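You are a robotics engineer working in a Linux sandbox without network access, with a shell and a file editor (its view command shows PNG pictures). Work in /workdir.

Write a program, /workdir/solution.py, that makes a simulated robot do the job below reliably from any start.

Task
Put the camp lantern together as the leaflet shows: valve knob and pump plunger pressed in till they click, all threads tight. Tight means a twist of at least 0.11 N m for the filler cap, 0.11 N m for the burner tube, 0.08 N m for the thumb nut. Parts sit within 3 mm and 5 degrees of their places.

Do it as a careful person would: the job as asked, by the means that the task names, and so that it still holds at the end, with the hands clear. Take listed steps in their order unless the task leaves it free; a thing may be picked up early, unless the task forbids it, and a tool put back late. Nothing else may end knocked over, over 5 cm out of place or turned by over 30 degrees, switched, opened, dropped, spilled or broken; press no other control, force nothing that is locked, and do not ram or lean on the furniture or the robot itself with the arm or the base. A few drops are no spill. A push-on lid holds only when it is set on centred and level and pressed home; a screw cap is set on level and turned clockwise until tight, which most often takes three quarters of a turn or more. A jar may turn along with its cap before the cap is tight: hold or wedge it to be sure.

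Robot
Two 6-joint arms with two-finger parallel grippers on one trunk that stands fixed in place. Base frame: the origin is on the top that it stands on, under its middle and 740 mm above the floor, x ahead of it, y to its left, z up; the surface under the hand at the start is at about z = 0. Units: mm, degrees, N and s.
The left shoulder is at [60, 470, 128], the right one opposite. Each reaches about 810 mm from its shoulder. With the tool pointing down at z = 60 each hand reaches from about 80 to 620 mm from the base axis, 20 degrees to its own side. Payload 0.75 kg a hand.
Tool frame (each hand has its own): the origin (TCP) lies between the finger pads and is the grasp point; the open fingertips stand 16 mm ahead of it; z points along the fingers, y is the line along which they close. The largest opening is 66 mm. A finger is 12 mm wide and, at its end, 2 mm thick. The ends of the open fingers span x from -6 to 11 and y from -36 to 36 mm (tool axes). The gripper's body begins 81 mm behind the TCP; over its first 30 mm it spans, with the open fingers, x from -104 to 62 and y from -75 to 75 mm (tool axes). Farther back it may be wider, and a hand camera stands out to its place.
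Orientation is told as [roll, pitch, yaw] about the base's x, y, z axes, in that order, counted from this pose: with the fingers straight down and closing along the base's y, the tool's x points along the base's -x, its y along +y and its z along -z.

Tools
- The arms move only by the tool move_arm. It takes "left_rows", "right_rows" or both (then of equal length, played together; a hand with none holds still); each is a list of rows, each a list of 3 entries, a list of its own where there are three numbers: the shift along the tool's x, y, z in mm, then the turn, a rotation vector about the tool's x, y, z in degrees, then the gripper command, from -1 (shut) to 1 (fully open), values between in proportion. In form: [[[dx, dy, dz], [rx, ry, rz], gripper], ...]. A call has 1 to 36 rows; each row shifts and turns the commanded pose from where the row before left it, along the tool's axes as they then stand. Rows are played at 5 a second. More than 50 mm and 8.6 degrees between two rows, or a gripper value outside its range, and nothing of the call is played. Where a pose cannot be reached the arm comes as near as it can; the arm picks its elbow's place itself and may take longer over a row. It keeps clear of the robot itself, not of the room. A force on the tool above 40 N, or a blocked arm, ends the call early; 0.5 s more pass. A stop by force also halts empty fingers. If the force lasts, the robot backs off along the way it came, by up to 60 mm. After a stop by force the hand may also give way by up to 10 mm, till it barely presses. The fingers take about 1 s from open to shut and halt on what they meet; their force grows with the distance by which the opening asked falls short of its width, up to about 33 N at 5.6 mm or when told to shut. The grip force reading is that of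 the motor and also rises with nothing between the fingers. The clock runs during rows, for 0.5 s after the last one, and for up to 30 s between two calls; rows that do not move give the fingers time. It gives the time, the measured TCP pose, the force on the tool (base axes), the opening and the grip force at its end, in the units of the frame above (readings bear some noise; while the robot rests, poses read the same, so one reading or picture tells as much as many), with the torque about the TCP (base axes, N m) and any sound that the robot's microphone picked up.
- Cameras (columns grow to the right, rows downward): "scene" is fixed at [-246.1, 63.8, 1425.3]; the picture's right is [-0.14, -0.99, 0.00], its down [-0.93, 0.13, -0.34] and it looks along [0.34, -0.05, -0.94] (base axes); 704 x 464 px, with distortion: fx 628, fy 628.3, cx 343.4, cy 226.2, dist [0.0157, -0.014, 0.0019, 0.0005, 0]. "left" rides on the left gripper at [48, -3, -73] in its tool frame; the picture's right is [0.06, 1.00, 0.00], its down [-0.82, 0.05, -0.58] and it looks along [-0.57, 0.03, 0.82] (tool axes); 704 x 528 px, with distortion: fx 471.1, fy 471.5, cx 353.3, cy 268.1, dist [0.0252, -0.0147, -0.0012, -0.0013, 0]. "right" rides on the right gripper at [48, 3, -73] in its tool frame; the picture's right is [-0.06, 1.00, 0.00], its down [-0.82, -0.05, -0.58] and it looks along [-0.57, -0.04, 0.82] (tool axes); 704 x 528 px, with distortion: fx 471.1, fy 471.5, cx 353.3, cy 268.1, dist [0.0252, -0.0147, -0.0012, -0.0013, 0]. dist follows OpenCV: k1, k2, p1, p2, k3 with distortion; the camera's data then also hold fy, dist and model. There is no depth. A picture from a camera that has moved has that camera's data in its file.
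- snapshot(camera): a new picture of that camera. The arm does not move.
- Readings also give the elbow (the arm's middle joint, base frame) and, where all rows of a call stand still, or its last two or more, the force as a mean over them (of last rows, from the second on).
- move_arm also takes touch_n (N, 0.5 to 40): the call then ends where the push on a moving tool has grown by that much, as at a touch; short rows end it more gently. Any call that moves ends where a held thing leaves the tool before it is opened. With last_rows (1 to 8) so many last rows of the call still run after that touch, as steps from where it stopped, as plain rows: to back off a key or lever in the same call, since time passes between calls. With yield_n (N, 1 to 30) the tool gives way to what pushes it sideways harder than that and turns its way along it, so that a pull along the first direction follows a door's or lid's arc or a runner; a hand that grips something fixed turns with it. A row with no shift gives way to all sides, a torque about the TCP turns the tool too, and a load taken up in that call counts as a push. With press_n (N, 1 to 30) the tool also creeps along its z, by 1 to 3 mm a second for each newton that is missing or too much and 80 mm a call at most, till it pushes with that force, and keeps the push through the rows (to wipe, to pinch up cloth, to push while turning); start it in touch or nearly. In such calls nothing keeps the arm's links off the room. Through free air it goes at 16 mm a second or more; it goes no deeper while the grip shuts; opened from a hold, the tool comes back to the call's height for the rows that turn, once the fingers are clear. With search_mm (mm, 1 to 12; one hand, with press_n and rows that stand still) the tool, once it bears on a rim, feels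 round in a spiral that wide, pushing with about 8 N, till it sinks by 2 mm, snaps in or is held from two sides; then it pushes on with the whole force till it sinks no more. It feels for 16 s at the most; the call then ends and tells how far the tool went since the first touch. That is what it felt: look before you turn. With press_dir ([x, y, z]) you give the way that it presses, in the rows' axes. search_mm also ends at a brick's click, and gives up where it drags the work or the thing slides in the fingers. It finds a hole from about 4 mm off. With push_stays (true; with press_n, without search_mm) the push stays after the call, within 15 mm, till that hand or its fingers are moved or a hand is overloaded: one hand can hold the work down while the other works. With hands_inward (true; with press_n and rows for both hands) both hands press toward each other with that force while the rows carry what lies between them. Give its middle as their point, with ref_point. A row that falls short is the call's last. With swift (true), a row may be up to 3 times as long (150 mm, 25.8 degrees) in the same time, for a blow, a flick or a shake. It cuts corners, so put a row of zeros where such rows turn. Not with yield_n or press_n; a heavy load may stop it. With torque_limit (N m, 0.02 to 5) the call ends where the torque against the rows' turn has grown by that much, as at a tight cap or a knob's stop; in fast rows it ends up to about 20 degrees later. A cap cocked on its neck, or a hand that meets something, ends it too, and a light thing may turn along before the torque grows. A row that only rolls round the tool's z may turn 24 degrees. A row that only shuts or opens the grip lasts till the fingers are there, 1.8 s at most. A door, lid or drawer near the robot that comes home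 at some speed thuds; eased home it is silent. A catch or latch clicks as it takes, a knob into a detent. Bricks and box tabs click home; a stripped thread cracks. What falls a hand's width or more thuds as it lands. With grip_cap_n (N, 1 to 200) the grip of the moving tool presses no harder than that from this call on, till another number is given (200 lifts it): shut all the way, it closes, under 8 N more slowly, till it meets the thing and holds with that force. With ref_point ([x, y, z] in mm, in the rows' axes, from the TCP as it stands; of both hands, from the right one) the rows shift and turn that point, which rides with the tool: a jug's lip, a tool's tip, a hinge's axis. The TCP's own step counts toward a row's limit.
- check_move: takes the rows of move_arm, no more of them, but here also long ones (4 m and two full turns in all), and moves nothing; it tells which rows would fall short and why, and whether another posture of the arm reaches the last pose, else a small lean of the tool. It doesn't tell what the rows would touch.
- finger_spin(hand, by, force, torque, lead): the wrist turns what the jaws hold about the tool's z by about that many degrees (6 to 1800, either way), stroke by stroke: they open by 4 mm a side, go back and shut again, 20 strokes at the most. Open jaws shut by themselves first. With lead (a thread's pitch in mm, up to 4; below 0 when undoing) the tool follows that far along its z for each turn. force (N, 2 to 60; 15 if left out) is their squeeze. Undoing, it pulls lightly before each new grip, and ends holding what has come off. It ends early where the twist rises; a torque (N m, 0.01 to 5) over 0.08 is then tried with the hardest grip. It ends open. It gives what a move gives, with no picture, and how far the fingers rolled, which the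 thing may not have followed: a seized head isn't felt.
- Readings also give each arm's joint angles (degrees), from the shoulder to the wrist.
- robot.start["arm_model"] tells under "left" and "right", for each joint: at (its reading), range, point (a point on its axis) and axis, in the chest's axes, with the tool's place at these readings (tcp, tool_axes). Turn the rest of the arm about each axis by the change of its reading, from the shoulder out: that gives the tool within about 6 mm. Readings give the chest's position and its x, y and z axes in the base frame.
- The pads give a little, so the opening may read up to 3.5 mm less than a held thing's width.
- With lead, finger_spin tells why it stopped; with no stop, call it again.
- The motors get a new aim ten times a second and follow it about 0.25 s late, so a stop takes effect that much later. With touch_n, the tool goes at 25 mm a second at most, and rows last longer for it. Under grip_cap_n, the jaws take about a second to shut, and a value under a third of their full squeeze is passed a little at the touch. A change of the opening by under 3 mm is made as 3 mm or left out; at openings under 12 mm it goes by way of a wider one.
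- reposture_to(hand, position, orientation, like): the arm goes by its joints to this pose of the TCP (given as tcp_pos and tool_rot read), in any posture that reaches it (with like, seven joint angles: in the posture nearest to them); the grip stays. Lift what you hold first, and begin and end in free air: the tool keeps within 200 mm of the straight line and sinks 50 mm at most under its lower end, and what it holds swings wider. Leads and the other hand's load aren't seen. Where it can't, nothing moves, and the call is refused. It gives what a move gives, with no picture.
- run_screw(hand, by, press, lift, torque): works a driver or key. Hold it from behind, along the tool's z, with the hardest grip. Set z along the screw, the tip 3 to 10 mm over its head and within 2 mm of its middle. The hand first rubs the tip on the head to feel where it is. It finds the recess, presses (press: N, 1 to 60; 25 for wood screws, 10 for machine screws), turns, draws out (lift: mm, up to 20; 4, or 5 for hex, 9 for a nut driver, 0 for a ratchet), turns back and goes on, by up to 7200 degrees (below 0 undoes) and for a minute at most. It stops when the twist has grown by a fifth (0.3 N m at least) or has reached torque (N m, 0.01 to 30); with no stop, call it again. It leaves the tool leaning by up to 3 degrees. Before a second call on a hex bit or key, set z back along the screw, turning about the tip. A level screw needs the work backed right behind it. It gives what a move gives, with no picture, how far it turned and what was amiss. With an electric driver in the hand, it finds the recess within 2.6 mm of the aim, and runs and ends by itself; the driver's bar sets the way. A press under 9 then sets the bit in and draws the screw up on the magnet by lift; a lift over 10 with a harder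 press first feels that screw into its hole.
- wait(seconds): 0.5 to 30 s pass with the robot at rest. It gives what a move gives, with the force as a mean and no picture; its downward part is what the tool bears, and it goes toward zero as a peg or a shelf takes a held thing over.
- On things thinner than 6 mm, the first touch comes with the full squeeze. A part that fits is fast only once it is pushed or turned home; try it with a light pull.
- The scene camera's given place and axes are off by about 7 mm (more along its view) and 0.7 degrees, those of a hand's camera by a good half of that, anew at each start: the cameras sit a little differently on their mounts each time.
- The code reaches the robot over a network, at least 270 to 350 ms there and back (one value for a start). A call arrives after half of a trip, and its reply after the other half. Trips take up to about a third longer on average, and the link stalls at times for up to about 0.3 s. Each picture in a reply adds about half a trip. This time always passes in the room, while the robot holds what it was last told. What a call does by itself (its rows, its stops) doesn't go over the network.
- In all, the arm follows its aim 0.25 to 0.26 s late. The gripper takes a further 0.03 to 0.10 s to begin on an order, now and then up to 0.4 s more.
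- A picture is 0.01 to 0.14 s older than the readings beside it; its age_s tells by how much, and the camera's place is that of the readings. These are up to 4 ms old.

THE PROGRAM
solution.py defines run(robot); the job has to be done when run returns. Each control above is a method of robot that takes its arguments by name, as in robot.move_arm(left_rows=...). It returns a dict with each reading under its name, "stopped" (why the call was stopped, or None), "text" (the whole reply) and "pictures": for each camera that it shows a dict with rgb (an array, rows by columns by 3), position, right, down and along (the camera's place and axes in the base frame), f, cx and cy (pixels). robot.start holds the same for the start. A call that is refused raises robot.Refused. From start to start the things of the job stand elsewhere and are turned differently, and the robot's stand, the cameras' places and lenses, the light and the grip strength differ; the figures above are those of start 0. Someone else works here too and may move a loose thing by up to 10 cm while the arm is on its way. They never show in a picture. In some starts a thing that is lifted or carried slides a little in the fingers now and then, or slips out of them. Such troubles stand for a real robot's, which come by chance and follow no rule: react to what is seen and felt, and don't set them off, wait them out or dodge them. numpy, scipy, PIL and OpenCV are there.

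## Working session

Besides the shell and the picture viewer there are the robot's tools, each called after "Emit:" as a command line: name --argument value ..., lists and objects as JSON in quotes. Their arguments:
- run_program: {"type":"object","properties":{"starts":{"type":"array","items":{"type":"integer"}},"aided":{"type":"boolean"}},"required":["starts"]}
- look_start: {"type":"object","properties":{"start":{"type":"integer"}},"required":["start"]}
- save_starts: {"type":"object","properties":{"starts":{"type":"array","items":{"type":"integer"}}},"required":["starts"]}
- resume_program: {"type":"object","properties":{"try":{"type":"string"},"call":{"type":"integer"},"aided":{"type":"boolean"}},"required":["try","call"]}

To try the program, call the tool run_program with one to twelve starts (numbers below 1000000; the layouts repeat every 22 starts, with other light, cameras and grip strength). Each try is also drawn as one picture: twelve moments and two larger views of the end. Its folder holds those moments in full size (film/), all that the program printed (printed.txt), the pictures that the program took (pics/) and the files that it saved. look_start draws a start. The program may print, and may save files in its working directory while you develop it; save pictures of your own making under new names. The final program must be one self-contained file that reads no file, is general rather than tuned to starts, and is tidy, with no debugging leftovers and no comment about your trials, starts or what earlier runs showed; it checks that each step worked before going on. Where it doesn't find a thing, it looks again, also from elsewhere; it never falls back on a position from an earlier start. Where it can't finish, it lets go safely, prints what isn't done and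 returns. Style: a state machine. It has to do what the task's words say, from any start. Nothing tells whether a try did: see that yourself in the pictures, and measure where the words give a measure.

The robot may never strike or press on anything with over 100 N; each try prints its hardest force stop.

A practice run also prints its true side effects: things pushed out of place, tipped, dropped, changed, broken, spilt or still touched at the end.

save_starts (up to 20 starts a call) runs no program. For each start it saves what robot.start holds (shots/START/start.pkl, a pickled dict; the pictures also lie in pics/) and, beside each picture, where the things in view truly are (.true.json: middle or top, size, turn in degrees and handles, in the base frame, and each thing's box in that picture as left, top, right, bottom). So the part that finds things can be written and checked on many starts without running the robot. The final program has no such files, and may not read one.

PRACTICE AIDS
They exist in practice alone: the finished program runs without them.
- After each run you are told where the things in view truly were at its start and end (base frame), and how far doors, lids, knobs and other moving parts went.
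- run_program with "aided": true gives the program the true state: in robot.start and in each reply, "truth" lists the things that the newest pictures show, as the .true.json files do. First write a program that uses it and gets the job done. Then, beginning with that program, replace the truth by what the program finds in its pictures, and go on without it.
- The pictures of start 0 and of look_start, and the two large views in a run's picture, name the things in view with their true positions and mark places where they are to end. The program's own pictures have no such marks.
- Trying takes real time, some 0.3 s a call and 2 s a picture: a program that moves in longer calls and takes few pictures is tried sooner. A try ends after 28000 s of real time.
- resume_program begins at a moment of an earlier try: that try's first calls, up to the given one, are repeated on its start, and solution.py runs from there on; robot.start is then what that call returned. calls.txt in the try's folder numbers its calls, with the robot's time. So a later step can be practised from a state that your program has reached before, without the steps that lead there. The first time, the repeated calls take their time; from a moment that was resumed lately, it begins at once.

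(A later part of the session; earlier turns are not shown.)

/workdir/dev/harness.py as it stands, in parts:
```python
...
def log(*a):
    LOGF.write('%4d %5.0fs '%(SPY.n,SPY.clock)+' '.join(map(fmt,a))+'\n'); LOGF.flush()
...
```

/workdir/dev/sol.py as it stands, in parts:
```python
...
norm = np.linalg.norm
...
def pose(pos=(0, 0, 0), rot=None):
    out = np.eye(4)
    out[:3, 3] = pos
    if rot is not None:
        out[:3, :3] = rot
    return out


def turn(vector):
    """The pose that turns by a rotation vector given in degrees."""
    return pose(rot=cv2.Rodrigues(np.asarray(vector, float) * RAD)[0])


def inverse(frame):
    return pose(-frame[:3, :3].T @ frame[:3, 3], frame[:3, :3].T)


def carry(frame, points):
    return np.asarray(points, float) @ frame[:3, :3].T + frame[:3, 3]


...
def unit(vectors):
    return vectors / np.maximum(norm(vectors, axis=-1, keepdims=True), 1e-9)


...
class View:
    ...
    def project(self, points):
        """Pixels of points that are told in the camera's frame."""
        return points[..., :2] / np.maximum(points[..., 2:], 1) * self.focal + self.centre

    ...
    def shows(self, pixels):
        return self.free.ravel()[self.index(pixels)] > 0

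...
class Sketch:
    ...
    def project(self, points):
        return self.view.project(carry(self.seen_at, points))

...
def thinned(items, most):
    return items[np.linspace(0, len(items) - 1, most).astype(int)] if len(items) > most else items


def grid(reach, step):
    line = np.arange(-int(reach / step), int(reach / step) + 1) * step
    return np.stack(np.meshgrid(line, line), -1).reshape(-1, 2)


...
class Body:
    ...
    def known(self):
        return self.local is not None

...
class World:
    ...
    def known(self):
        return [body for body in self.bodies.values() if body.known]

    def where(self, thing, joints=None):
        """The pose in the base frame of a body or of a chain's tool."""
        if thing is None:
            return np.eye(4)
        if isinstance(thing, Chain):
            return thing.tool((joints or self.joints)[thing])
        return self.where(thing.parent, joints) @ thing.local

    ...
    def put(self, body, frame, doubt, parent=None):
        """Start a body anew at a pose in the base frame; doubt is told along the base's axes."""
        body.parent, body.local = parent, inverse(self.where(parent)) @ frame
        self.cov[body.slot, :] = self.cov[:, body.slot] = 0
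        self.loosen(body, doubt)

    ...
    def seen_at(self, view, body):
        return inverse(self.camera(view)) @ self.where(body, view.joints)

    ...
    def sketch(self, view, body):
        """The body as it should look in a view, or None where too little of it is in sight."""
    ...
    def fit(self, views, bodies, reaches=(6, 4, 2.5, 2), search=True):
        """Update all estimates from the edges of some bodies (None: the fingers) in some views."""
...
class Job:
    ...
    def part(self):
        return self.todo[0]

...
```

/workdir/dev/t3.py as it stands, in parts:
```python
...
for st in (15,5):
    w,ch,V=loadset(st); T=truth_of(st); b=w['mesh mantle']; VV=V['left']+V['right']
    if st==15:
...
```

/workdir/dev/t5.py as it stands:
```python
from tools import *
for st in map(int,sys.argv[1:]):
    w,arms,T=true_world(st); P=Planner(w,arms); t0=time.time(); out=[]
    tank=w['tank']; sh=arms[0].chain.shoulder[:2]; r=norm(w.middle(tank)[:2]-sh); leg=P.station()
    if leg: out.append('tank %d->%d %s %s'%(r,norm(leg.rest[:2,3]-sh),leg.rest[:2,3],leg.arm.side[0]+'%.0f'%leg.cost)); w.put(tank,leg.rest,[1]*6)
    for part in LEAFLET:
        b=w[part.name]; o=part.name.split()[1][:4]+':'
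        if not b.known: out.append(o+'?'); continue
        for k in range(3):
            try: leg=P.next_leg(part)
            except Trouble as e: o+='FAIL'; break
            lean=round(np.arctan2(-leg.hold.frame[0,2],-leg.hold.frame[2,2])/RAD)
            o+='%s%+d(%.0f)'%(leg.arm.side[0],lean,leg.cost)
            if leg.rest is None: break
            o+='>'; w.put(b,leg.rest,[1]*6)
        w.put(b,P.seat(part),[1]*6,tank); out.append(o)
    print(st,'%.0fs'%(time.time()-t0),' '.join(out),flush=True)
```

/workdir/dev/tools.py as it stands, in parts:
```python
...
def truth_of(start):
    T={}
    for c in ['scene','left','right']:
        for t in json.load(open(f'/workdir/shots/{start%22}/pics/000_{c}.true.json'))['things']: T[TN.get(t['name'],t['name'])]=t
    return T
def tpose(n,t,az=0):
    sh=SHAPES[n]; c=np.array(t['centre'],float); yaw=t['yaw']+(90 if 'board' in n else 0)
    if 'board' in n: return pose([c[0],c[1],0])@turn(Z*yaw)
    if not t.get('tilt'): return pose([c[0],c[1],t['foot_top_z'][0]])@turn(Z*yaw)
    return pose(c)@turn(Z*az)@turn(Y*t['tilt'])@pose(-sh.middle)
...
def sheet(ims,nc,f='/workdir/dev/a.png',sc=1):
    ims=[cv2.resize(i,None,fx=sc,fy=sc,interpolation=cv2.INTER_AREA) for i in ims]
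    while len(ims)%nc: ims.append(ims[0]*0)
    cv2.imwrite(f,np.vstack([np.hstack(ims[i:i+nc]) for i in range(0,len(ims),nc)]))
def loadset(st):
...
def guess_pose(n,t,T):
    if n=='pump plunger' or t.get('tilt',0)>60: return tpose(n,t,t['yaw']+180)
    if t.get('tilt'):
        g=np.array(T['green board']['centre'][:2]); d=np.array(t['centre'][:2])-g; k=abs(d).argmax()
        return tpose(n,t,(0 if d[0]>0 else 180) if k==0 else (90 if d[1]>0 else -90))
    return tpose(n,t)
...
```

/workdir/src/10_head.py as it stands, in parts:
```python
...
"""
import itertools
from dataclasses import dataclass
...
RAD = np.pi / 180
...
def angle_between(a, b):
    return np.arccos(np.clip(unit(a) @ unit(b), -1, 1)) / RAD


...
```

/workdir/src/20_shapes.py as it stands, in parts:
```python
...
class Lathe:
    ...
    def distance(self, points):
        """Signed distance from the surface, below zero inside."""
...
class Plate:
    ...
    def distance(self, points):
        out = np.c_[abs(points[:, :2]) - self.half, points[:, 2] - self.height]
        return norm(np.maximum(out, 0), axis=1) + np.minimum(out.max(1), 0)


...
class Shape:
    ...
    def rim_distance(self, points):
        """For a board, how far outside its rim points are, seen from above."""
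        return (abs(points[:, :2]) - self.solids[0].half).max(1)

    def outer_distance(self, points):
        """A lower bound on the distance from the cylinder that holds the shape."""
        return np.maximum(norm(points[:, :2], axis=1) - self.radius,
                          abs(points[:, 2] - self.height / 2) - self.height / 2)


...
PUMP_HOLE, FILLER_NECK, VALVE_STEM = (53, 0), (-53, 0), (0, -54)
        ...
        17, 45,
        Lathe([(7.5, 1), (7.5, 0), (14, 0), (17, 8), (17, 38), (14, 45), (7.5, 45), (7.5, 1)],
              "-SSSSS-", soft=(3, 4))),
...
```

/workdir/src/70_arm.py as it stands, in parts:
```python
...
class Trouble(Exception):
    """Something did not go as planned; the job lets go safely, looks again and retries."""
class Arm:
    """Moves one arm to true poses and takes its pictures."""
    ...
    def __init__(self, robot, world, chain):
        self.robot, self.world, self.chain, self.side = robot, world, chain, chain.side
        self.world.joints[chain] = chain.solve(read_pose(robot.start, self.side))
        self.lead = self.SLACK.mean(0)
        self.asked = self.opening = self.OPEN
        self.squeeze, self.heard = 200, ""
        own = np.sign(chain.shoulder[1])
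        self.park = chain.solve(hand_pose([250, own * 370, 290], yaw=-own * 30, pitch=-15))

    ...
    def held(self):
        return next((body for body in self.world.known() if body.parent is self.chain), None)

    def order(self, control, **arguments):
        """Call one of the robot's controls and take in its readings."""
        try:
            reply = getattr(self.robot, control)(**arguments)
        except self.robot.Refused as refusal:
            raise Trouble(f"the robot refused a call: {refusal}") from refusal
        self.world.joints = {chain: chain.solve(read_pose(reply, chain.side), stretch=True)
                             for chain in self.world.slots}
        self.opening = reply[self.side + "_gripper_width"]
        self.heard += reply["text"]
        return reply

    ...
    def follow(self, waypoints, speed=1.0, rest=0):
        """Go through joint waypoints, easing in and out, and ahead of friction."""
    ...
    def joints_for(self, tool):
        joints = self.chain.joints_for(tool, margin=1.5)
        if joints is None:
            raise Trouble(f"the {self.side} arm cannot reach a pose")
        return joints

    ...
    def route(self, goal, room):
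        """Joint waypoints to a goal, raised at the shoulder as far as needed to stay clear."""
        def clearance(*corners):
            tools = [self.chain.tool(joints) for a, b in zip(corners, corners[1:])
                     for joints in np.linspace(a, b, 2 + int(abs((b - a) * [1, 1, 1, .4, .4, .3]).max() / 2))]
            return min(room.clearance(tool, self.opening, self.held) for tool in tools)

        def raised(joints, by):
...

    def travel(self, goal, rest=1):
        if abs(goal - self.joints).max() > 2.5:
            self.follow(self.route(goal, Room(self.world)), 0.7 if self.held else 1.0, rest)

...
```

View /workdir/dev/a.png

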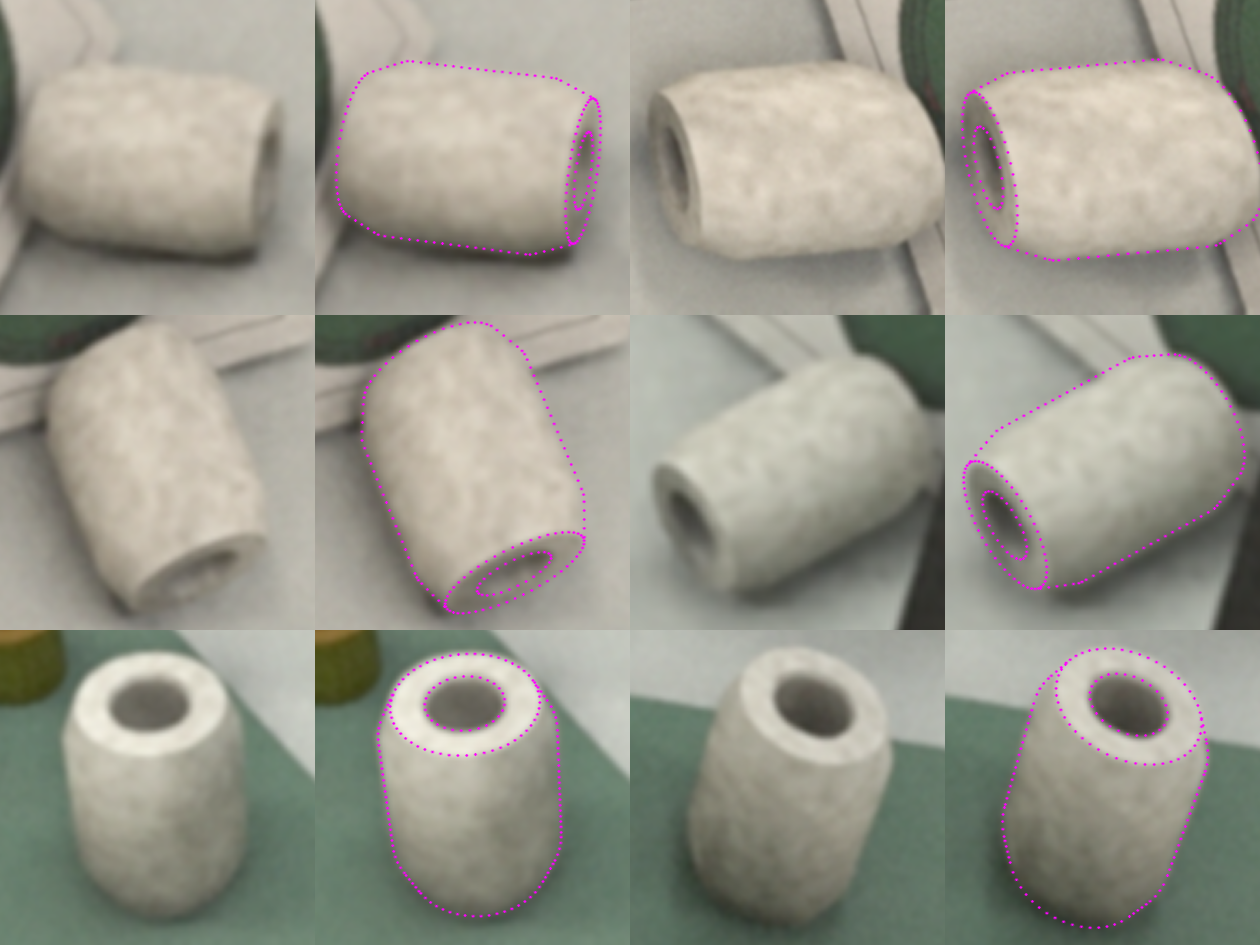

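```bash
cd /workdir; cat > dev/prof.py <<'E'
from tools import *
import matplotlib
E
cat > dev/prof.py <<'E'
from tools import *
def outline(w,b,views,hs,rs):
    # edge evidence on the side outline, as a function of height and radius
    acc=np.zeros((len(hs),len(rs))); n=acc+1e-3
    for v in views:
        sa=w.seen_at(v,b); eye=inverse(sa)[:3,3]
        if abs(unit(eye-b.shape.middle)[2])>.6: continue
        for sg in(-1,1):
            a=np.arctan2(eye[1],eye[0])+sg*np.arccos(rs/np.hypot(*eye[:2]))
            P=np.stack(np.broadcast_arrays(rs*np.cos(a),rs*np.sin(a),hs[:,None]),-1); px=v.project(carry(sa,P))
            g=cv2.remap(v.image,px.astype(np.float32),None,cv2.INTER_CUBIC); d=norm(np.gradient(g,axis=1),axis=2)/(g.mean(2)+20)
            acc+=np.minimum(d,.02)*v.shows(px); n+=v.shows(px)
    return acc/n
ims=[]
for st in (15,5,0):
    w,ch,V=loadset(st); T=truth_of(st); b=w['mesh mantle']; VV=V['left']+V['right']
    if st==15: w.put(b,pose([506.1,54.1,16.5])@turn(Y*-90)@pose(-b.shape.middle),[2,2,2,5,5,5])
    good=[v for v in VV if w.sketch(v,b) and w.sketch(v,b).share>.9]
    if st==15: w.fit(good[:12],[b])
    hs=np.arange(-5,50,.1); rs=np.arange(5,22,.1); e=outline(w,b,good,hs,rs)
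    print(st,[(h,round(rs[e[int((h+5)*10)].argmax()],1)) for h in range(0,46,3)])
    im=cv2.cvtColor((255*e/e.max()).astype(np.uint8),cv2.COLOR_GRAY2BGR)
    cv2.polylines(im,[((b.shape.solids[0].profile-[5,-5])*10).astype(np.int32)],False,(255,0,255)); ims.append(im[::-1])
    del V,VV,good
sheet(ims,3)
E
python3 dev/prof.py | sed 's/np.float64//g'
```

```text
15 [(0, (14.1)), (3, (15.1)), (6, (16.3)), (9, (16.7)), (12, (16.9)), (15, (16.6)), (18, (17.1)), (21, (16.9)), (24, (16.8)), (27, (17.1)), (30, (17.2)), (33, (16.8)), (36, (16.9)), (39, (16.2)), (42, (14.8)), (45, (7.6))]
5 [(0, (18.0)), (3, (15.7)), (6, (16.3)), (9, (16.5)), (12, (16.8)), (15, (17.2)), (18, (17.3)), (21, (16.6)), (24, (16.8)), (27, (16.8)), (30, (17.1)), (33, (17.5)), (36, (16.6)), (39, (16.9)), (42, (15.1)), (45, (5.7))]
0 [(0, (18.8)), (3, (18.6)), (6, (16.6)), (9, (17.4)), (12, (17.0)), (15, (17.1)), (18, (16.5)), (21, (17.0)), (24, (16.4)), (27, (16.7)), (30, (17.2)), (33, (17.3)), (36, (16.2)), (39, (16.0)), (42, (5.2)), (45, (6.3))]
```

View /workdir/dev/a.png

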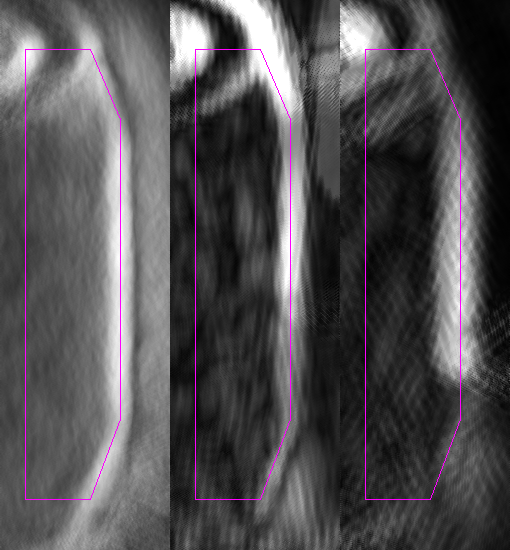

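```bash
cd /workdir
sed -i 's/(17, 8), (17, 38), (14, 45)/(17, 8), (17, 37), (14, 45)/' src/20_shapes.py
cat > src/60_room.py <<'E'
# -------------------------------------------------------------------- free space

# The hand behind its fingers, as boxes (low corner, high corner) in the tool's frame.
HAND_BOXES = np.array([[(-30, -76, -112), (30, 76, -77)],        # rail
                       [(-42, -42, -235), (42, 42, -100)],       # motor and wrist
                       [(-120, -38, -160), (-30, 38, -102)],     # large camera
                       [(30, -16, -106), (62, 16, -72)]])        # small camera
HAND_CORNERS = np.array([corner for box in HAND_BOXES for corner in itertools.product(*box.T)], float)


def hand_distance(points, opening):
    """A lower bound on the distance from the hand, for points told in the tool's frame."""
    x, y, z = np.ascontiguousarray(points.T)
    outward, behind = abs(y) - opening / 2, 16 - z
    gaps = np.maximum.reduce([-outward, -behind, behind - 100, outward - np.minimum(3 + 0.32 * behind, 21),
                              abs(x - 1) - np.minimum(7 + 0.27 * behind, 27)])
    for middle, half in zip(HAND_BOXES.mean(1), np.ptp(HAND_BOXES, axis=1) / 2):
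        gaps = np.minimum(gaps, np.maximum.reduce([abs(at - m) - h for at, m, h in zip((x, y, z), middle, half)]))
    return gaps


def hand_corners(opening):
    fingers = [(x, sign * (opening / 2 + y), z) for sign in (-1, 1)
               for x, y, z in ((-6, 1, 16), (9, 1, 16), (-26, 21, -50), (26, 21, -50))]
    return np.vstack([fingers, HAND_CORNERS])


def hand_skin(opening):
    """Points spread over the hand, in the tool's frame."""
    fingers = [(1 + x * min(7 + 0.27 * back, 27), sign * (opening / 2 + y * min(3 + 0.32 * back, 21)), 16 - back)
               for back in range(0, 95, 5) for x in (-1, 0, 1) for y in (0, 1) for sign in (-1, 1)]
    boxes = [list(itertools.product(*(np.linspace(a, b, 2 + int((b - a) / 25)) for a, b in box.T)))
             for box in HAND_BOXES]
    return np.vstack([fingers, *boxes])


class Room:
    """What a hand has to keep clear of, as the world model has it now."""

    AMPLE = 25.0

    def __init__(self, world, close_to=(), without=(), extra=np.zeros((0, 3))):
        standing = [body for body in world.known() if not body.held and body not in without]
        clouds = [np.c_[carry(world.where(body), body.shape.hull),
                        np.full(len(body.shape.hull), 0 if body in close_to else 3)]
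                  for body in standing if not body.shape.flat]
        cloud = np.vstack([np.c_[extra, np.full(len(extra), 2)], *clouds])
        cloud = cloud[np.argsort(cloud[:, 2])]
        self.cloud, self.margins = cloud[:, :3].copy(), cloud[:, 3]
        self.boards = [(inverse(world.where(body)), body.shape) for body in standing if body.shape.flat]
        self.posts = np.array([(0, 0)] + [chain.shoulder[:2] for chain in world.slots])
        # The leaflet leans back from behind the green board and the parts that lie round it.
        behind = [world.middle(body)[0] + (170 if body.shape.flat else 18)
                  for body in world.known() if not body.held and world.middle(body)[1] > -60]
        self.leaflet_foot = max(behind + [420])

    def floor(self, spot):
        """The height of what a thing would stand on at a spot."""
        return max([0] + [shape.height for back, shape in self.boards
                          if shape.rim_distance(carry(back, [[*spot[:2], 0]]))[0] < 0])

    def furniture_distance(self, points):
        x, y, z = points.T
        leaflet = np.max([(self.leaflet_foot - x) * 0.94 + z * 0.34, -130 - y, z - 290], axis=0)
        posts = norm(points[:, None, :2] - self.posts, axis=2) - 75
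        boards = [shape.distance(carry(back, points)).min() for back, shape in self.boards
                  if z.min() < shape.height + self.AMPLE]
        return min(z.min(), leaflet.min(), posts.min(), y.min() + 610, self.AMPLE, *boards)

    def clearance(self, tool, opening, held=None):
        """How far the hand at a pose, and what it holds, is from touching anything."""
        corners = hand_corners(opening)
        if held is not None:
            corners = np.vstack([corners, carry(held.local, thinned(held.shape.hull, 80))])
        corners = carry(tool, corners)
        low, high = corners.min(0) - self.AMPLE, corners.max(0) + self.AMPLE
        first = np.searchsorted(self.cloud[:, 2], low[2])
        x, y, _ = self.cloud[first:].T
        near = first + np.flatnonzero((x > low[0]) & (x < high[0]) & (y > low[1]) & (y < high[1]))
        gap = self.furniture_distance(corners)
        if len(near):
            points = carry(inverse(tool), self.cloud[near])
            gap = min(gap, (hand_distance(points, opening) - self.margins[near]).min())
            if held is not None:
                gap = min(gap, held.shape.outer_distance(carry(inverse(held.local), points)).min())
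        return gap


E
cat > src/80_plan.py <<'E'
# ---------------------------------------------------------------------- planning

@dataclass
class Part:
    """How a part is handled. Places are told in the tank's frame."""
    name: str
    seat: tuple             # where its origin ends up
    gate: float             # the height of its origin where it starts to be a close fit
    grips: tuple            # (height, width, distance from the axis) of each place to hold it
    side_grips: tuple = ()  # the same for taking it up when it lies
    squeeze: float = 200
    clicks: bool = False
    twist: float = 0.0      # N m to which its thread is tightened


TANK = Part("tank", (0, 0, 0), 0, ((94, 18, 0),))
LEAFLET = [
    Part("pump plunger", (*PUMP_HOLE, 13), 70, ((69, 22, 0),), ((32, 6, 0), (65, 22, 0)), clicks=True),
    Part("valve knob", (*VALVE_STEM, 71), 84, ((13, 26, 0),), ((9, 26, 0),), clicks=True),
    Part("filler cap", (*FILLER_NECK, 70), 83, ((13, 30, 0),), ((8, 30, 0),), twist=0.15),
    Part("steel collar", (0, 0, 70), 77, ((34, 56, 0),), ((18, 56, 0),), squeeze=15),
    Part("burner pan", (0, 0, 112), 140, ((13.5, 28, 0),)),
    Part("burner tube", (0, 0, 126), 140, ((72, 14, 0),), ((10, 24, 0), (38, 14, 0)), twist=0.15),
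    Part("mesh mantle", (0, 0, 146), 212, ((34, 34, 0),), ((15, 34, 0), (22, 34, 0)), squeeze=6),
    Part("lantern globe", (0, 0, 114.5), 126, ((93, 3, 42.5), (93, 3, -42.5))),
    Part("globe guard", (0, 0, 114.5), 130, ((92, 3.3, 49.3), (92, 3.3, -49.3))),
    Part("lantern hood", (0, 0, 212), 256, ((22, 52, 0),)),
    Part("thumb nut", (0, 0, 237), 256, ((12, 24, 0),), ((8, 24, 0),), twist=0.12),
]
SPINS = np.array([turn(Z * spin) for spin in range(0, 360, 15)])


@dataclass
class Hold:
    """A way to hold a part: the tool's pose in the part's frame."""
    frame: np.ndarray
    width: float
    cost: float = 0.0

    @property
    def opening(self):
        return min(max(self.width + 12, 20), Arm.OPEN)


@dataclass
class Stance:
    """A tool pose at which a part is taken or left, with the ways in and out of it."""
    tool: np.ndarray
    raised: np.ndarray
    backed: np.ndarray
    cost: float


@dataclass
class Leg:
    """One carry: to the part's seat, to a rest, or to the other hand."""
    arm: Arm
    hold: Hold
    cost: float
    rest: np.ndarray = None
    onward: "Leg" = None


def tilt_of(frame):
    return angle_between(frame[:3, 2], Z)


def levelled(frame):
    """The same pose of a round part, spun about its axis till its y is level."""
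    return frame @ turn(Z * np.arctan2(frame[2, 1], frame[2, 0]) / RAD)


def lying_pose(shape, spot, heading):
    """A shape on its side, tipped so that it rests on both of its ends."""
    def lifted(tilt):
        frame = turn(Z * heading) @ turn(Y * tilt) @ pose(-shape.middle)
        return pose(spot - Z * carry(frame, shape.hull)[:, 2].min()) @ frame
    return min(map(lifted, range(80, 101)), key=lambda frame: carry(frame, shape.middle)[2])


def strain(joints):
    """How awkward a posture is."""
    return (max(0, 55 - joints[2]) / 12 + max(0, joints[4] - 108) / 8 + max(0, 40 - joints[4]) / 8
            + abs(joints[3]) / 60 + (joints[5] / 110) ** 2 + max(0, abs(joints[5]) - 140) / 8)


def holds(grips, leans, upright=0):
    """Holds at some grips with the tool leaning from the part's axis, the best first."""
    found = [Hold(pose((0, offset, height)) @ turn(Y * (180 + lean)) @ pose(-Z * ahead), width,
                  abs(abs(lean) - upright) / 8 + (ahead - 7) / 3 + rank / 2)
             for rank, (height, width, offset) in enumerate(grips) for lean in leans for ahead in (7, 11)
             if not offset or (abs(lean) <= 30 and ahead == 7)]
    return sorted(found, key=lambda hold: hold.cost)


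def cheapest(options):
    return min(filter(None, options), key=lambda option: option.cost, default=None)


class Planner:
    """Chooses arms, holds and resting places by reach and free space.

    With spare = 1 it leaves room for what will turn out differently; with 0 it takes what works.
    """

    LEANS = (0, -15, 15, -30, 30, -45, 45)
    SIDE_LEANS = [sign * lean for lean in (90, 105, 75, 120, 60, 135, 180) for sign in (-1, 1)]

    def __init__(self, world, arms, spare):
        self.world, self.arms, self.spare = world, arms, spare
        self.tank = world["tank"]

    def lantern(self):
        return [self.tank] + [body for body in self.world.known() if body.parent is self.tank]

    def stack_top(self):
        return max(self.world.middle(body)[2] + body.shape.height / 2 for body in self.lantern())

    def seat(self, part, height=None):
        x, y, z = part.seat
        return self.world.where(self.tank) @ pose((x, y, z if height is None else height))

    def stance(self, arm, body, frame, hold, room, rise=30, back=55, near=None):
        """The best spin of a hold about a part's axis, or None where none is in reach and clear."""
        own = carry(inverse(hold.frame), body.shape.hull)
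        if hand_distance(own, hold.opening).min() < self.spare - 0.5:
            return None
        back = max(back, 24 - own[:, 2].min())
        tools, reachable = levelled(frame) @ SPINS @ hold.frame, []
        for tool in tools[(tools[:, 2, 2] < 0.2) & (abs(tools[:, 2, 1]) < 0.9)]:
            stance = Stance(tool, pose(Z * rise) @ tool, tool @ pose(-Z * back), 0)
            postures = list(itertools.takewhile(lambda joints: joints is not None, (
                arm.chain.joints_for(each, 2 + 2 * self.spare) for each in (stance.raised, stance.backed, tool))))
            if len(postures) == 3 and np.ptp(postures, axis=0).max() < 60:
                stance.cost = max(map(strain, postures)) + 4 * abs(tool[2, 1]) + 2 * (1 + tool[2, 2])
                stance.cost += 0 if near is None else angle_between(tool[:3, 1], near[:3, 1]) / 10
                reachable.append(stance)
        best = None
        for stance in sorted(reachable, key=lambda each: each.cost):
            if best and stance.cost > best.cost:
                break
            gaps = list(itertools.takewhile(lambda gap: gap > 2 * self.spare - 1.5, (
                room.clearance(tool, hold.opening) for tool in (
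                    stance.tool, stance.tool @ pose(-Z * 12), stance.tool @ pose(-Z * 30), stance.backed,
                    pose(Z * rise / 2) @ stance.tool, stance.raised))))
            if len(gaps) == 6:
                stance.cost += (8 - min(gaps[0], 8)) / 6 + (14 - min(gaps[1:] + [14])) / 4
                best = cheapest([best, stance])
        return best

    def release_height(self, part, hold):
        """Parts are held down to their seat, but no finger fits between guard and globe."""
        if part.name != "globe guard":
            return part.seat[2]
        fingertips = carry(hold.frame, hand_corners(hold.opening)[:8])[:, 2].min()
        return self.world.middle(self.world["lantern globe"])[2] + 53 - fingertips

    def seating(self, arm, part, hold, room=None):
        body, seat = self.world[part.name], self.seat(part, self.release_height(part, hold))
        top = part.gate if any(part.seat[:2]) else self.stack_top()
        tool = seat @ hold.frame
        room = room or Room(self.world, close_to=self.lantern(), without=[body])
        return self.stance(arm, body, seat, hold, room, top + 7 - seat[2, 3],
                           max(26, (top + 22 - tool[2, 3]) * min(1, 1 + 4 * (-tool[2, 2] - 1))))

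    def seatings(self, part):
        """The legs that would seat a part if it could be taken that way, the best first."""
        room = Room(self.world, close_to=self.lantern(), without=[self.world[part.name]])
        return sorted((Leg(arm, hold, 1.5 * hold.cost + stance.cost)
                       for hold in holds(part.grips, (0,) if part.twist or part.clicks else self.LEANS)
                       for arm in self.arms for stance in [self.seating(arm, part, hold, room)] if stance),
                      key=lambda leg: leg.cost)

    def direct(self, body, frame, seatings, room):
        """The best leg that takes a part from a pose to its seat, or None."""
        best = None
        for leg in seatings:
            if best is None or leg.cost < best.cost:
                taking = self.stance(leg.arm, body, frame, leg.hold, room)
                best = cheapest([best, taking and Leg(leg.arm, leg.hold, leg.cost + taking.cost)])
        return best

    def takings(self, body, some_holds, room):
        """The ways to take a part from where it is, the best first."""
        frame = self.world.where(body)
        return sorted((Leg(arm, hold, hold.cost + stance.cost) for hold in some_holds for arm in self.arms
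                       for stance in [self.stance(arm, body, frame, hold, room)] if stance),
                      key=lambda leg: leg.cost)

    def shifting(self, body, takings, rest, room):
        """The best of some takings that can also leave the part at a rest, or None."""
        best = None
        for leg in takings:
            if best is None or leg.cost < best.cost:
                leaving = self.stance(leg.arm, body, rest, leg.hold, room)
                best = cheapest([best, leaving and Leg(leg.arm, leg.hold, leg.cost + leaving.cost, rest)])
        return best

    def rests(self, body, size, cost_of, count, room):
        """Free, flat spots for something of a size, the cheapest by cost_of(spots, free) first."""
        spots = grid(230, 5) + (290, 20)
        free = cKDTree(room.cloud[:, :2]).query(spots)[0] - size
        level = np.min([abs(shape.rim_distance(carry(back, np.c_[spots, 0 * free])))
                        for back, shape in room.boards], axis=0)
        usable = (free > 10) & (level > size + 4) & (norm(spots, axis=1) > 190 + size / 3)
        spots, found = spots[usable][np.argsort(cost_of(spots, free)[usable])], []
        while len(spots) and len(found) < count:
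            found.append(np.r_[spots[0], room.floor(spots[0])])
            spots = spots[norm(spots - spots[0], axis=1) > 35]
        return found

    def for_both(self, spots, free):
        right, left = (norm(spots - arm.chain.shoulder[:2], axis=1) for arm in self.arms)
        return np.maximum(right, 490) + np.maximum(left, 520) - np.minimum(free, 60)

    def meeting(self, body, giving, taking):
        """The giver's and the taker's stances for a hand-over in the air, or None."""
        room, best = Room(self.world, without=[body]), None
        side = np.sign(taking.arm.chain.shoulder[1])
        for spot, tilt, heading in itertools.product(((300, 0, 250), (280, -side * 50, 280), (270, side * 40, 290)),
                                                     (40, 20, 60, 80), (115, 90, 140)):
            frame = pose(spot) @ turn(Z * side * heading) @ turn(Y * tilt) @ pose(-body.shape.middle)
            giver = self.stance(giving.arm, body, frame, giving.hold, room, 0)
            if giver and (best is None or giver.cost < best.cost):
                hand = carry(giver.tool, hand_skin(giving.hold.width))
                taker = self.stance(taking.arm, body, frame, taking.hold,
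                                    Room(self.world, without=[body], extra=hand), 0)
                if taker and (best is None or giver.cost + taker.cost < best.cost):
                    best = Stance(giver.tool, None, giver.backed, giver.cost + taker.cost)
            if best and best.cost < 9:
                break
        return best

    def next_leg(self, part):
        """The first leg of the easiest way to get a part to its seat."""
        body, seatings = self.world[part.name], self.seatings(part)
        room = Room(self.world, without=[body])
        best = (self.from_lying if tilt_of(self.world.where(body)) > 50 else self.from_standing)(
            part, body, seatings, room)
        if best is None:
            raise Trouble("found no way to bring it to its place")
        return best

    def from_standing(self, part, body, seatings, room):
        best, takings = self.direct(body, self.world.where(body), seatings, room), None
        for count, spot in enumerate(self.rests(body, body.shape.radius, self.for_both, 12, room)):
            if best and best.cost < 10 + count:
                break
            takings = takings or self.takings(body, holds(part.grips, self.LEANS), room)
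            second = self.direct(body, pose(spot), seatings, room)
            first = second and self.shifting(body, takings, pose(spot), room)
            if first:
                first.cost += 5 + second.cost
                best = cheapest([best, first])
        return best

    def from_lying(self, part, body, seatings, room):
        takings = self.takings(body, holds(part.side_grips, self.SIDE_LEANS, 90), room)
        best = None
        for leg in takings[:6]:
            onward = cheapest(other for other in seatings if other.arm is not leg.arm)
            if onward and (best is None or leg.cost + onward.cost + 6 < best.cost):
                meeting = self.meeting(body, leg, onward)
                best = cheapest([best, meeting and Leg(leg.arm, leg.hold, leg.cost + onward.cost + meeting.cost,
                                                       onward=onward)])
        if best is None:
            rests = (lying_pose(body.shape, spot, heading) for heading in (90, 0, 180, 270)
                     for spot in self.rests(body, body.shape.bound, self.for_both, 4, room))
            best = next(filter(None, (self.shifting(body, takings, rest, room) for rest in rests)), None)
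        return best

    def station(self):
        """The leg that brings the tank within the right arm's reach, or None if it is there."""
        shoulder, frame = self.arms[0].chain.shoulder[:2], self.world.where(self.tank)
        reach = norm(frame[:2, 3] - shoulder)
        if reach < 468:
            return None
        room = Room(self.world, without=[self.tank])
        takings = self.takings(self.tank, holds(TANK.grips, self.LEANS), room)

        def cost_of(spots, free):
            return (2 * np.maximum(norm(spots - shoulder, axis=1), 440) - np.minimum(free, 40)
                    + 0.8 * norm(spots - frame[:2, 3], axis=1))

        for spot in self.rests(self.tank, self.tank.shape.radius, cost_of, 5, room):
            leg = self.shifting(self.tank, takings, pose(spot, frame[:3, :3]), room)
            if leg and norm(spot[:2] - shoulder) < reach - 10:
                return leg
        return None


E
python3 - <<'E'
s=open('src/70_arm.py').read()
s=s.replace('''        def clearance(*corners):
            tools = [self.chain.tool(joints) for a, b in zip(corners, corners[1:])
                     for joints in np.linspace(a, b, 2 + int(abs((b - a) * [1, 1, 1, .4, .4, .3]).max() / 2))]
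            return min(room.clearance(tool, self.opening, self.held) for tool in tools)
''','''        @functools.cache
        def stretch(a, b):
            count = 2 + int(abs(np.subtract(b, a) * [1, 1, 1, 0.5, 0.5, 0.3]).max() / 2)
            return min(room.clearance(self.chain.tool(joints), self.opening, self.held)
                       for joints in np.linspace(a, b, count))

        def clearance(*corners):
            return min(stretch(tuple(a), tuple(b)) for a, b in zip(corners, corners[1:]))
''')
s=s.replace('''    def travel(self, goal, rest=1):
        if abs(goal - self.joints).max() > 2.5:
            self.follow(self.route(goal, Room(self.world)), 0.7 if self.held else 1.0, rest)''','''    def skin(self):
        return carry(self.tool, hand_skin(self.opening))

    def travel(self, goal, rest=1):
        if abs(goal - self.joints).max() > 2.5:
            room = Room(self.world, extra=self.other.skin())
            self.follow(self.route(goal, room), 0.7 if self.held else 1.0, rest)''')
s=s.replace('''        self.squeeze, self.heard = 200, ""
''','''        self.squeeze, self.other = 200, None
''').replace('''        self.heard += reply["text"]
''','')
open('src/70_arm.py','w').write(s)
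s=open('src/10_head.py').read()
s=s.replace("import itertools","import functools\nimport itertools")
open('src/10_head.py','w').write(s)
s=open('dev/t5.py').read()
s=s.replace("Planner(w,arms)","Planner(w,arms,1)").replace("            if leg.rest is None: break","            if leg.onward: o+='=>'+leg.onward.arm.side[0]\n            if leg.rest is None: break")
open('dev/t5.py','w').write(s)
s=open('dev/tools.py').read()
s=s.replace("    if n=='pump plunger' or t.get('tilt',0)>60: return tpose(n,t,t['yaw']+180)","    if n=='pump plunger': return tpose(n,t,t['yaw']+180)\n    if t.get('tilt',0)>60: return tpose(n,dict(t,centre=[*t['centre'][:2],17]),(t['yaw']+180)%180-90)")
open('dev/tools.py','w').write(s)
E
dev/build.sh; (python3 dev/t5.py 0 1 2 3 4 5 6 7 8 9 10 > /tmp/a.txt & python3 dev/t5.py 11 12 13 14 15 16 17 18 19 20 21 >/tmp/b.txt; wait; cat /tmp/a.txt /tmp/b.txt)
```

```text
0 4s plun:l-105(10)=>r knob:l+0(9)>r+0(1) cap:l+0(9)>r+0(2) coll:l-30(7) pan:r+0(1) tube:l+0(5)>r+0(0) mant:l+0(8)>r+0(2) glob:r-15(4) guar:r-15(4) hood:r+0(1) nut:r+0(2)
1 4s plun:l-90(12)=>r knob:l+0(11)>r+0(1) cap:l+0(10)>r+0(2) coll:l-15(5) pan:r+0(1) tube:l+0(5)>r+0(0) mant:r-15(3) glob:r+0(3) guar:r+0(3) hood:r+0(0) nut:r+0(2)
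2 5s plun:r+90(16)>l+90(8)=>r knob:l+0(8)>r+0(1) cap:l+0(5) coll:l-30(8) pan:r+0(1) tube:l+0(6)>r+0(1) mant:r-15(3) glob:r-15(4) guar:r-15(5) hood:r+0(2) nut:r+0(4)
3 4s tank 485->440 [ 340. -130.] r0 plun:l-90(10)=>r knob:l+0(8)>r+0(1) cap:l+0(8)>r+0(2) coll:l+0(5)>r+0(0) pan:r+0(1) tube:l+0(5)>r+0(0) mant:l+0(6)>r+0(1) glob:r-15(4) guar:r-15(4) hood:r+0(1) nut:r+0(4)
4 9s tank 555->471 [215. -25.] r2 plun:l+90(8)=>r knob:l+0(1) cap:l+0(2) coll:l+0(2) pan:r+0(1) tube:l-15(11)>r+0(2) mant:l+90(12)=>r glob:r-15(5) guar:r-15(5) hood:r+0(3) nut:l+15(18)>r+0(5)
5 5s plun:l-90(6)=>r knob:l+0(9)>r+0(1) cap:l+0(8)>r+0(2) coll:l-30(9) pan:r+0(1) tube:l+0(6)>r+0(1) mant:r-15(4) glob:r-15(4) guar:r-15(5) hood:r+0(1) nut:l+0(11)>r+0(3)
6 4s plun:FAIL knob:l+0(8)>r+0(1) cap:l+0(9)>r+0(2) coll:l-30(7) pan:r+0(1) tube:l+0(7)>r+0(1) mant:l+0(8)>r+0(3) glob:r-15(4) guar:r-15(5) hood:r+0(2) nut:l+0(10)>r+0(3)
7 7s plun:l+75(9)>l+90(6)=>r knob:l+0(8)>r+0(1) cap:l+0(8)>r+0(2) coll:l-30(9) pan:r+0(1) tube:l+0(6)>r+0(1) mant:r-15(4) glob:r-15(4) guar:r-15(5) hood:r+0(2) nut:l+0(11)>r+0(3)
8 4s tank 474->440 [ 320. -115.] r0 plun:FAIL knob:l+0(8)>r+0(1) cap:l+0(8)>r+0(2) coll:l-30(9) pan:r+0(1) tube:l+0(6)>r+0(0) mant:r-30(7) glob:r-15(4) guar:r-15(4) hood:r+0(1) nut:l+0(9)>r+0(2)
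9 4s tank 518->440 [ 320. -115.] r0 plun:l-90(6)=>r knob:l+0(8)>r+0(1) cap:l+0(8)>r+0(2) coll:l-30(9) pan:r+0(1) tube:l+0(6)>r+0(0) mant:r-15(4) glob:r-15(4) guar:r-15(4) hood:r+0(1) nut:l+0(9)>r+0(2)
10 4s plun:l+90(7)=>r knob:l+0(8)>r+0(1) cap:r+0(4) coll:l-30(8) pan:r+0(1) tube:l+0(7)>r+0(2) mant:l+0(8)>r-15(3) glob:r-15(5) guar:r-15(5) hood:r+0(3) nut:l+0(11)>r+0(4)
11 4s tank 503->440 [ 320. -115.] r0 plun:l+75(9)=>r knob:l+0(9)>r+0(1) cap:l+0(8)>r+0(2) coll:l-30(9) pan:r+0(1) tube:l+0(6)>r+0(0) mant:l+0(6)>r+0(1) glob:r-15(4) guar:r-15(4) hood:r+0(1) nut:l+0(9)>r+0(2)
12 7s tank 487->440 [ 340. -130.] r0 plun:l-75(15)=>r knob:l+0(8)>r+0(1) cap:l+0(8)>r+0(2) coll:l+0(5)>r+0(0) pan:r+0(1) tube:l+0(6)>r+0(0) mant:r-15(4) glob:r-15(4) guar:r-15(4) hood:r+0(1) nut:l+0(9)>r+0(2)
13 4s tank 495->440 [ 340. -130.] r0 plun:l-120(17)=>r knob:l+0(8)>r+0(1) cap:l+0(9)>r+0(2) coll:l+0(5)>r+0(0) pan:r+0(1) tube:l+0(6)>r+0(0) mant:r-15(3) glob:r-15(4) guar:r-15(4) hood:r+0(1) nut:l+0(10)>r+0(2)
14 4s tank 471->440 [ 320. -115.] r0 plun:FAIL knob:l+0(8)>r+0(1) cap:l+0(9)>r+0(2) coll:l-30(9) pan:r+0(1) tube:l+0(6)>r+0(0) mant:r-15(3) glob:r-15(4) guar:r-15(4) hood:r+0(1) nut:l+0(9)>r+0(2)
15 6s plun:l-90(8)=>r knob:l+0(8)>r+0(1) cap:l+0(8)>r+0(2) coll:l-30(8) pan:r+0(1) tube:l+0(7)>r+0(1) mant:l+105(16)=>r glob:r-15(5) guar:r-15(5) hood:r+0(2) nut:l+0(11)>r+0(4)
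16 6s tank 483->440 [ 300. -100.] r0 plun:l-90(6)=>r knob:l+0(9)>r+0(1) cap:l+0(9)>r+0(2) coll:l-30(8) pan:r+0(1) tube:l+0(6)>r+0(0) mant:r-30(7) glob:r-15(4) guar:r-15(4) hood:r+0(1) nut:l+30(16)>r+0(2)
17 5s plun:l-90(8)=>r knob:? cap:? coll:l-30(7) pan:r+0(1) tube:l+0(6)>r+0(1) mant:l+105(15)=>r glob:r-15(4) guar:r-15(5) hood:r+0(1) nut:l+0(12)>r+0(3)
18 5s tank 499->440 [ 320. -115.] r0 plun:l-90(6)=>r knob:l+0(8)>r+0(1) cap:l+0(8)>r+0(2) coll:l-30(8) pan:r+0(1) tube:l+0(6)>r+0(0) mant:l+0(6)>r+0(1) glob:r-15(4) guar:r-15(4) hood:r+0(1) nut:l+30(16)>r+0(2)
19 5s tank 503->441 [ 335. -125.] r0 plun:l-90(10)=>r knob:l+0(8)>r+0(1) cap:l+0(9)>r+0(2) coll:l+0(5)>r+0(0) pan:r+0(1) tube:l+0(6)>r+0(0) mant:l+0(6)>r+0(1) glob:r-15(4) guar:r-15(4) hood:r+0(1) nut:l+0(9)>r+0(2)
20 5s plun:l-90(7)=>r knob:l+0(8)>r+0(1) cap:l+0(4) coll:l-30(8) pan:r+0(1) tube:l+0(6)>r+0(1) mant:l-105(15)=>r glob:r-15(4) guar:r-15(5) hood:r+0(2) nut:l+0(10)>r+0(3)
21 4s tank 586->457 [215. -40.] l2 plun:FAIL knob:l+0(11)>r+0(3) cap:l+0(3) coll:l+0(2) pan:r+0(1) tube:l+0(8)>r+0(2) mant:l-30(7) glob:r-15(4) guar:r-15(5) hood:r+0(2) nut:l+0(11)>r+0(5)
```

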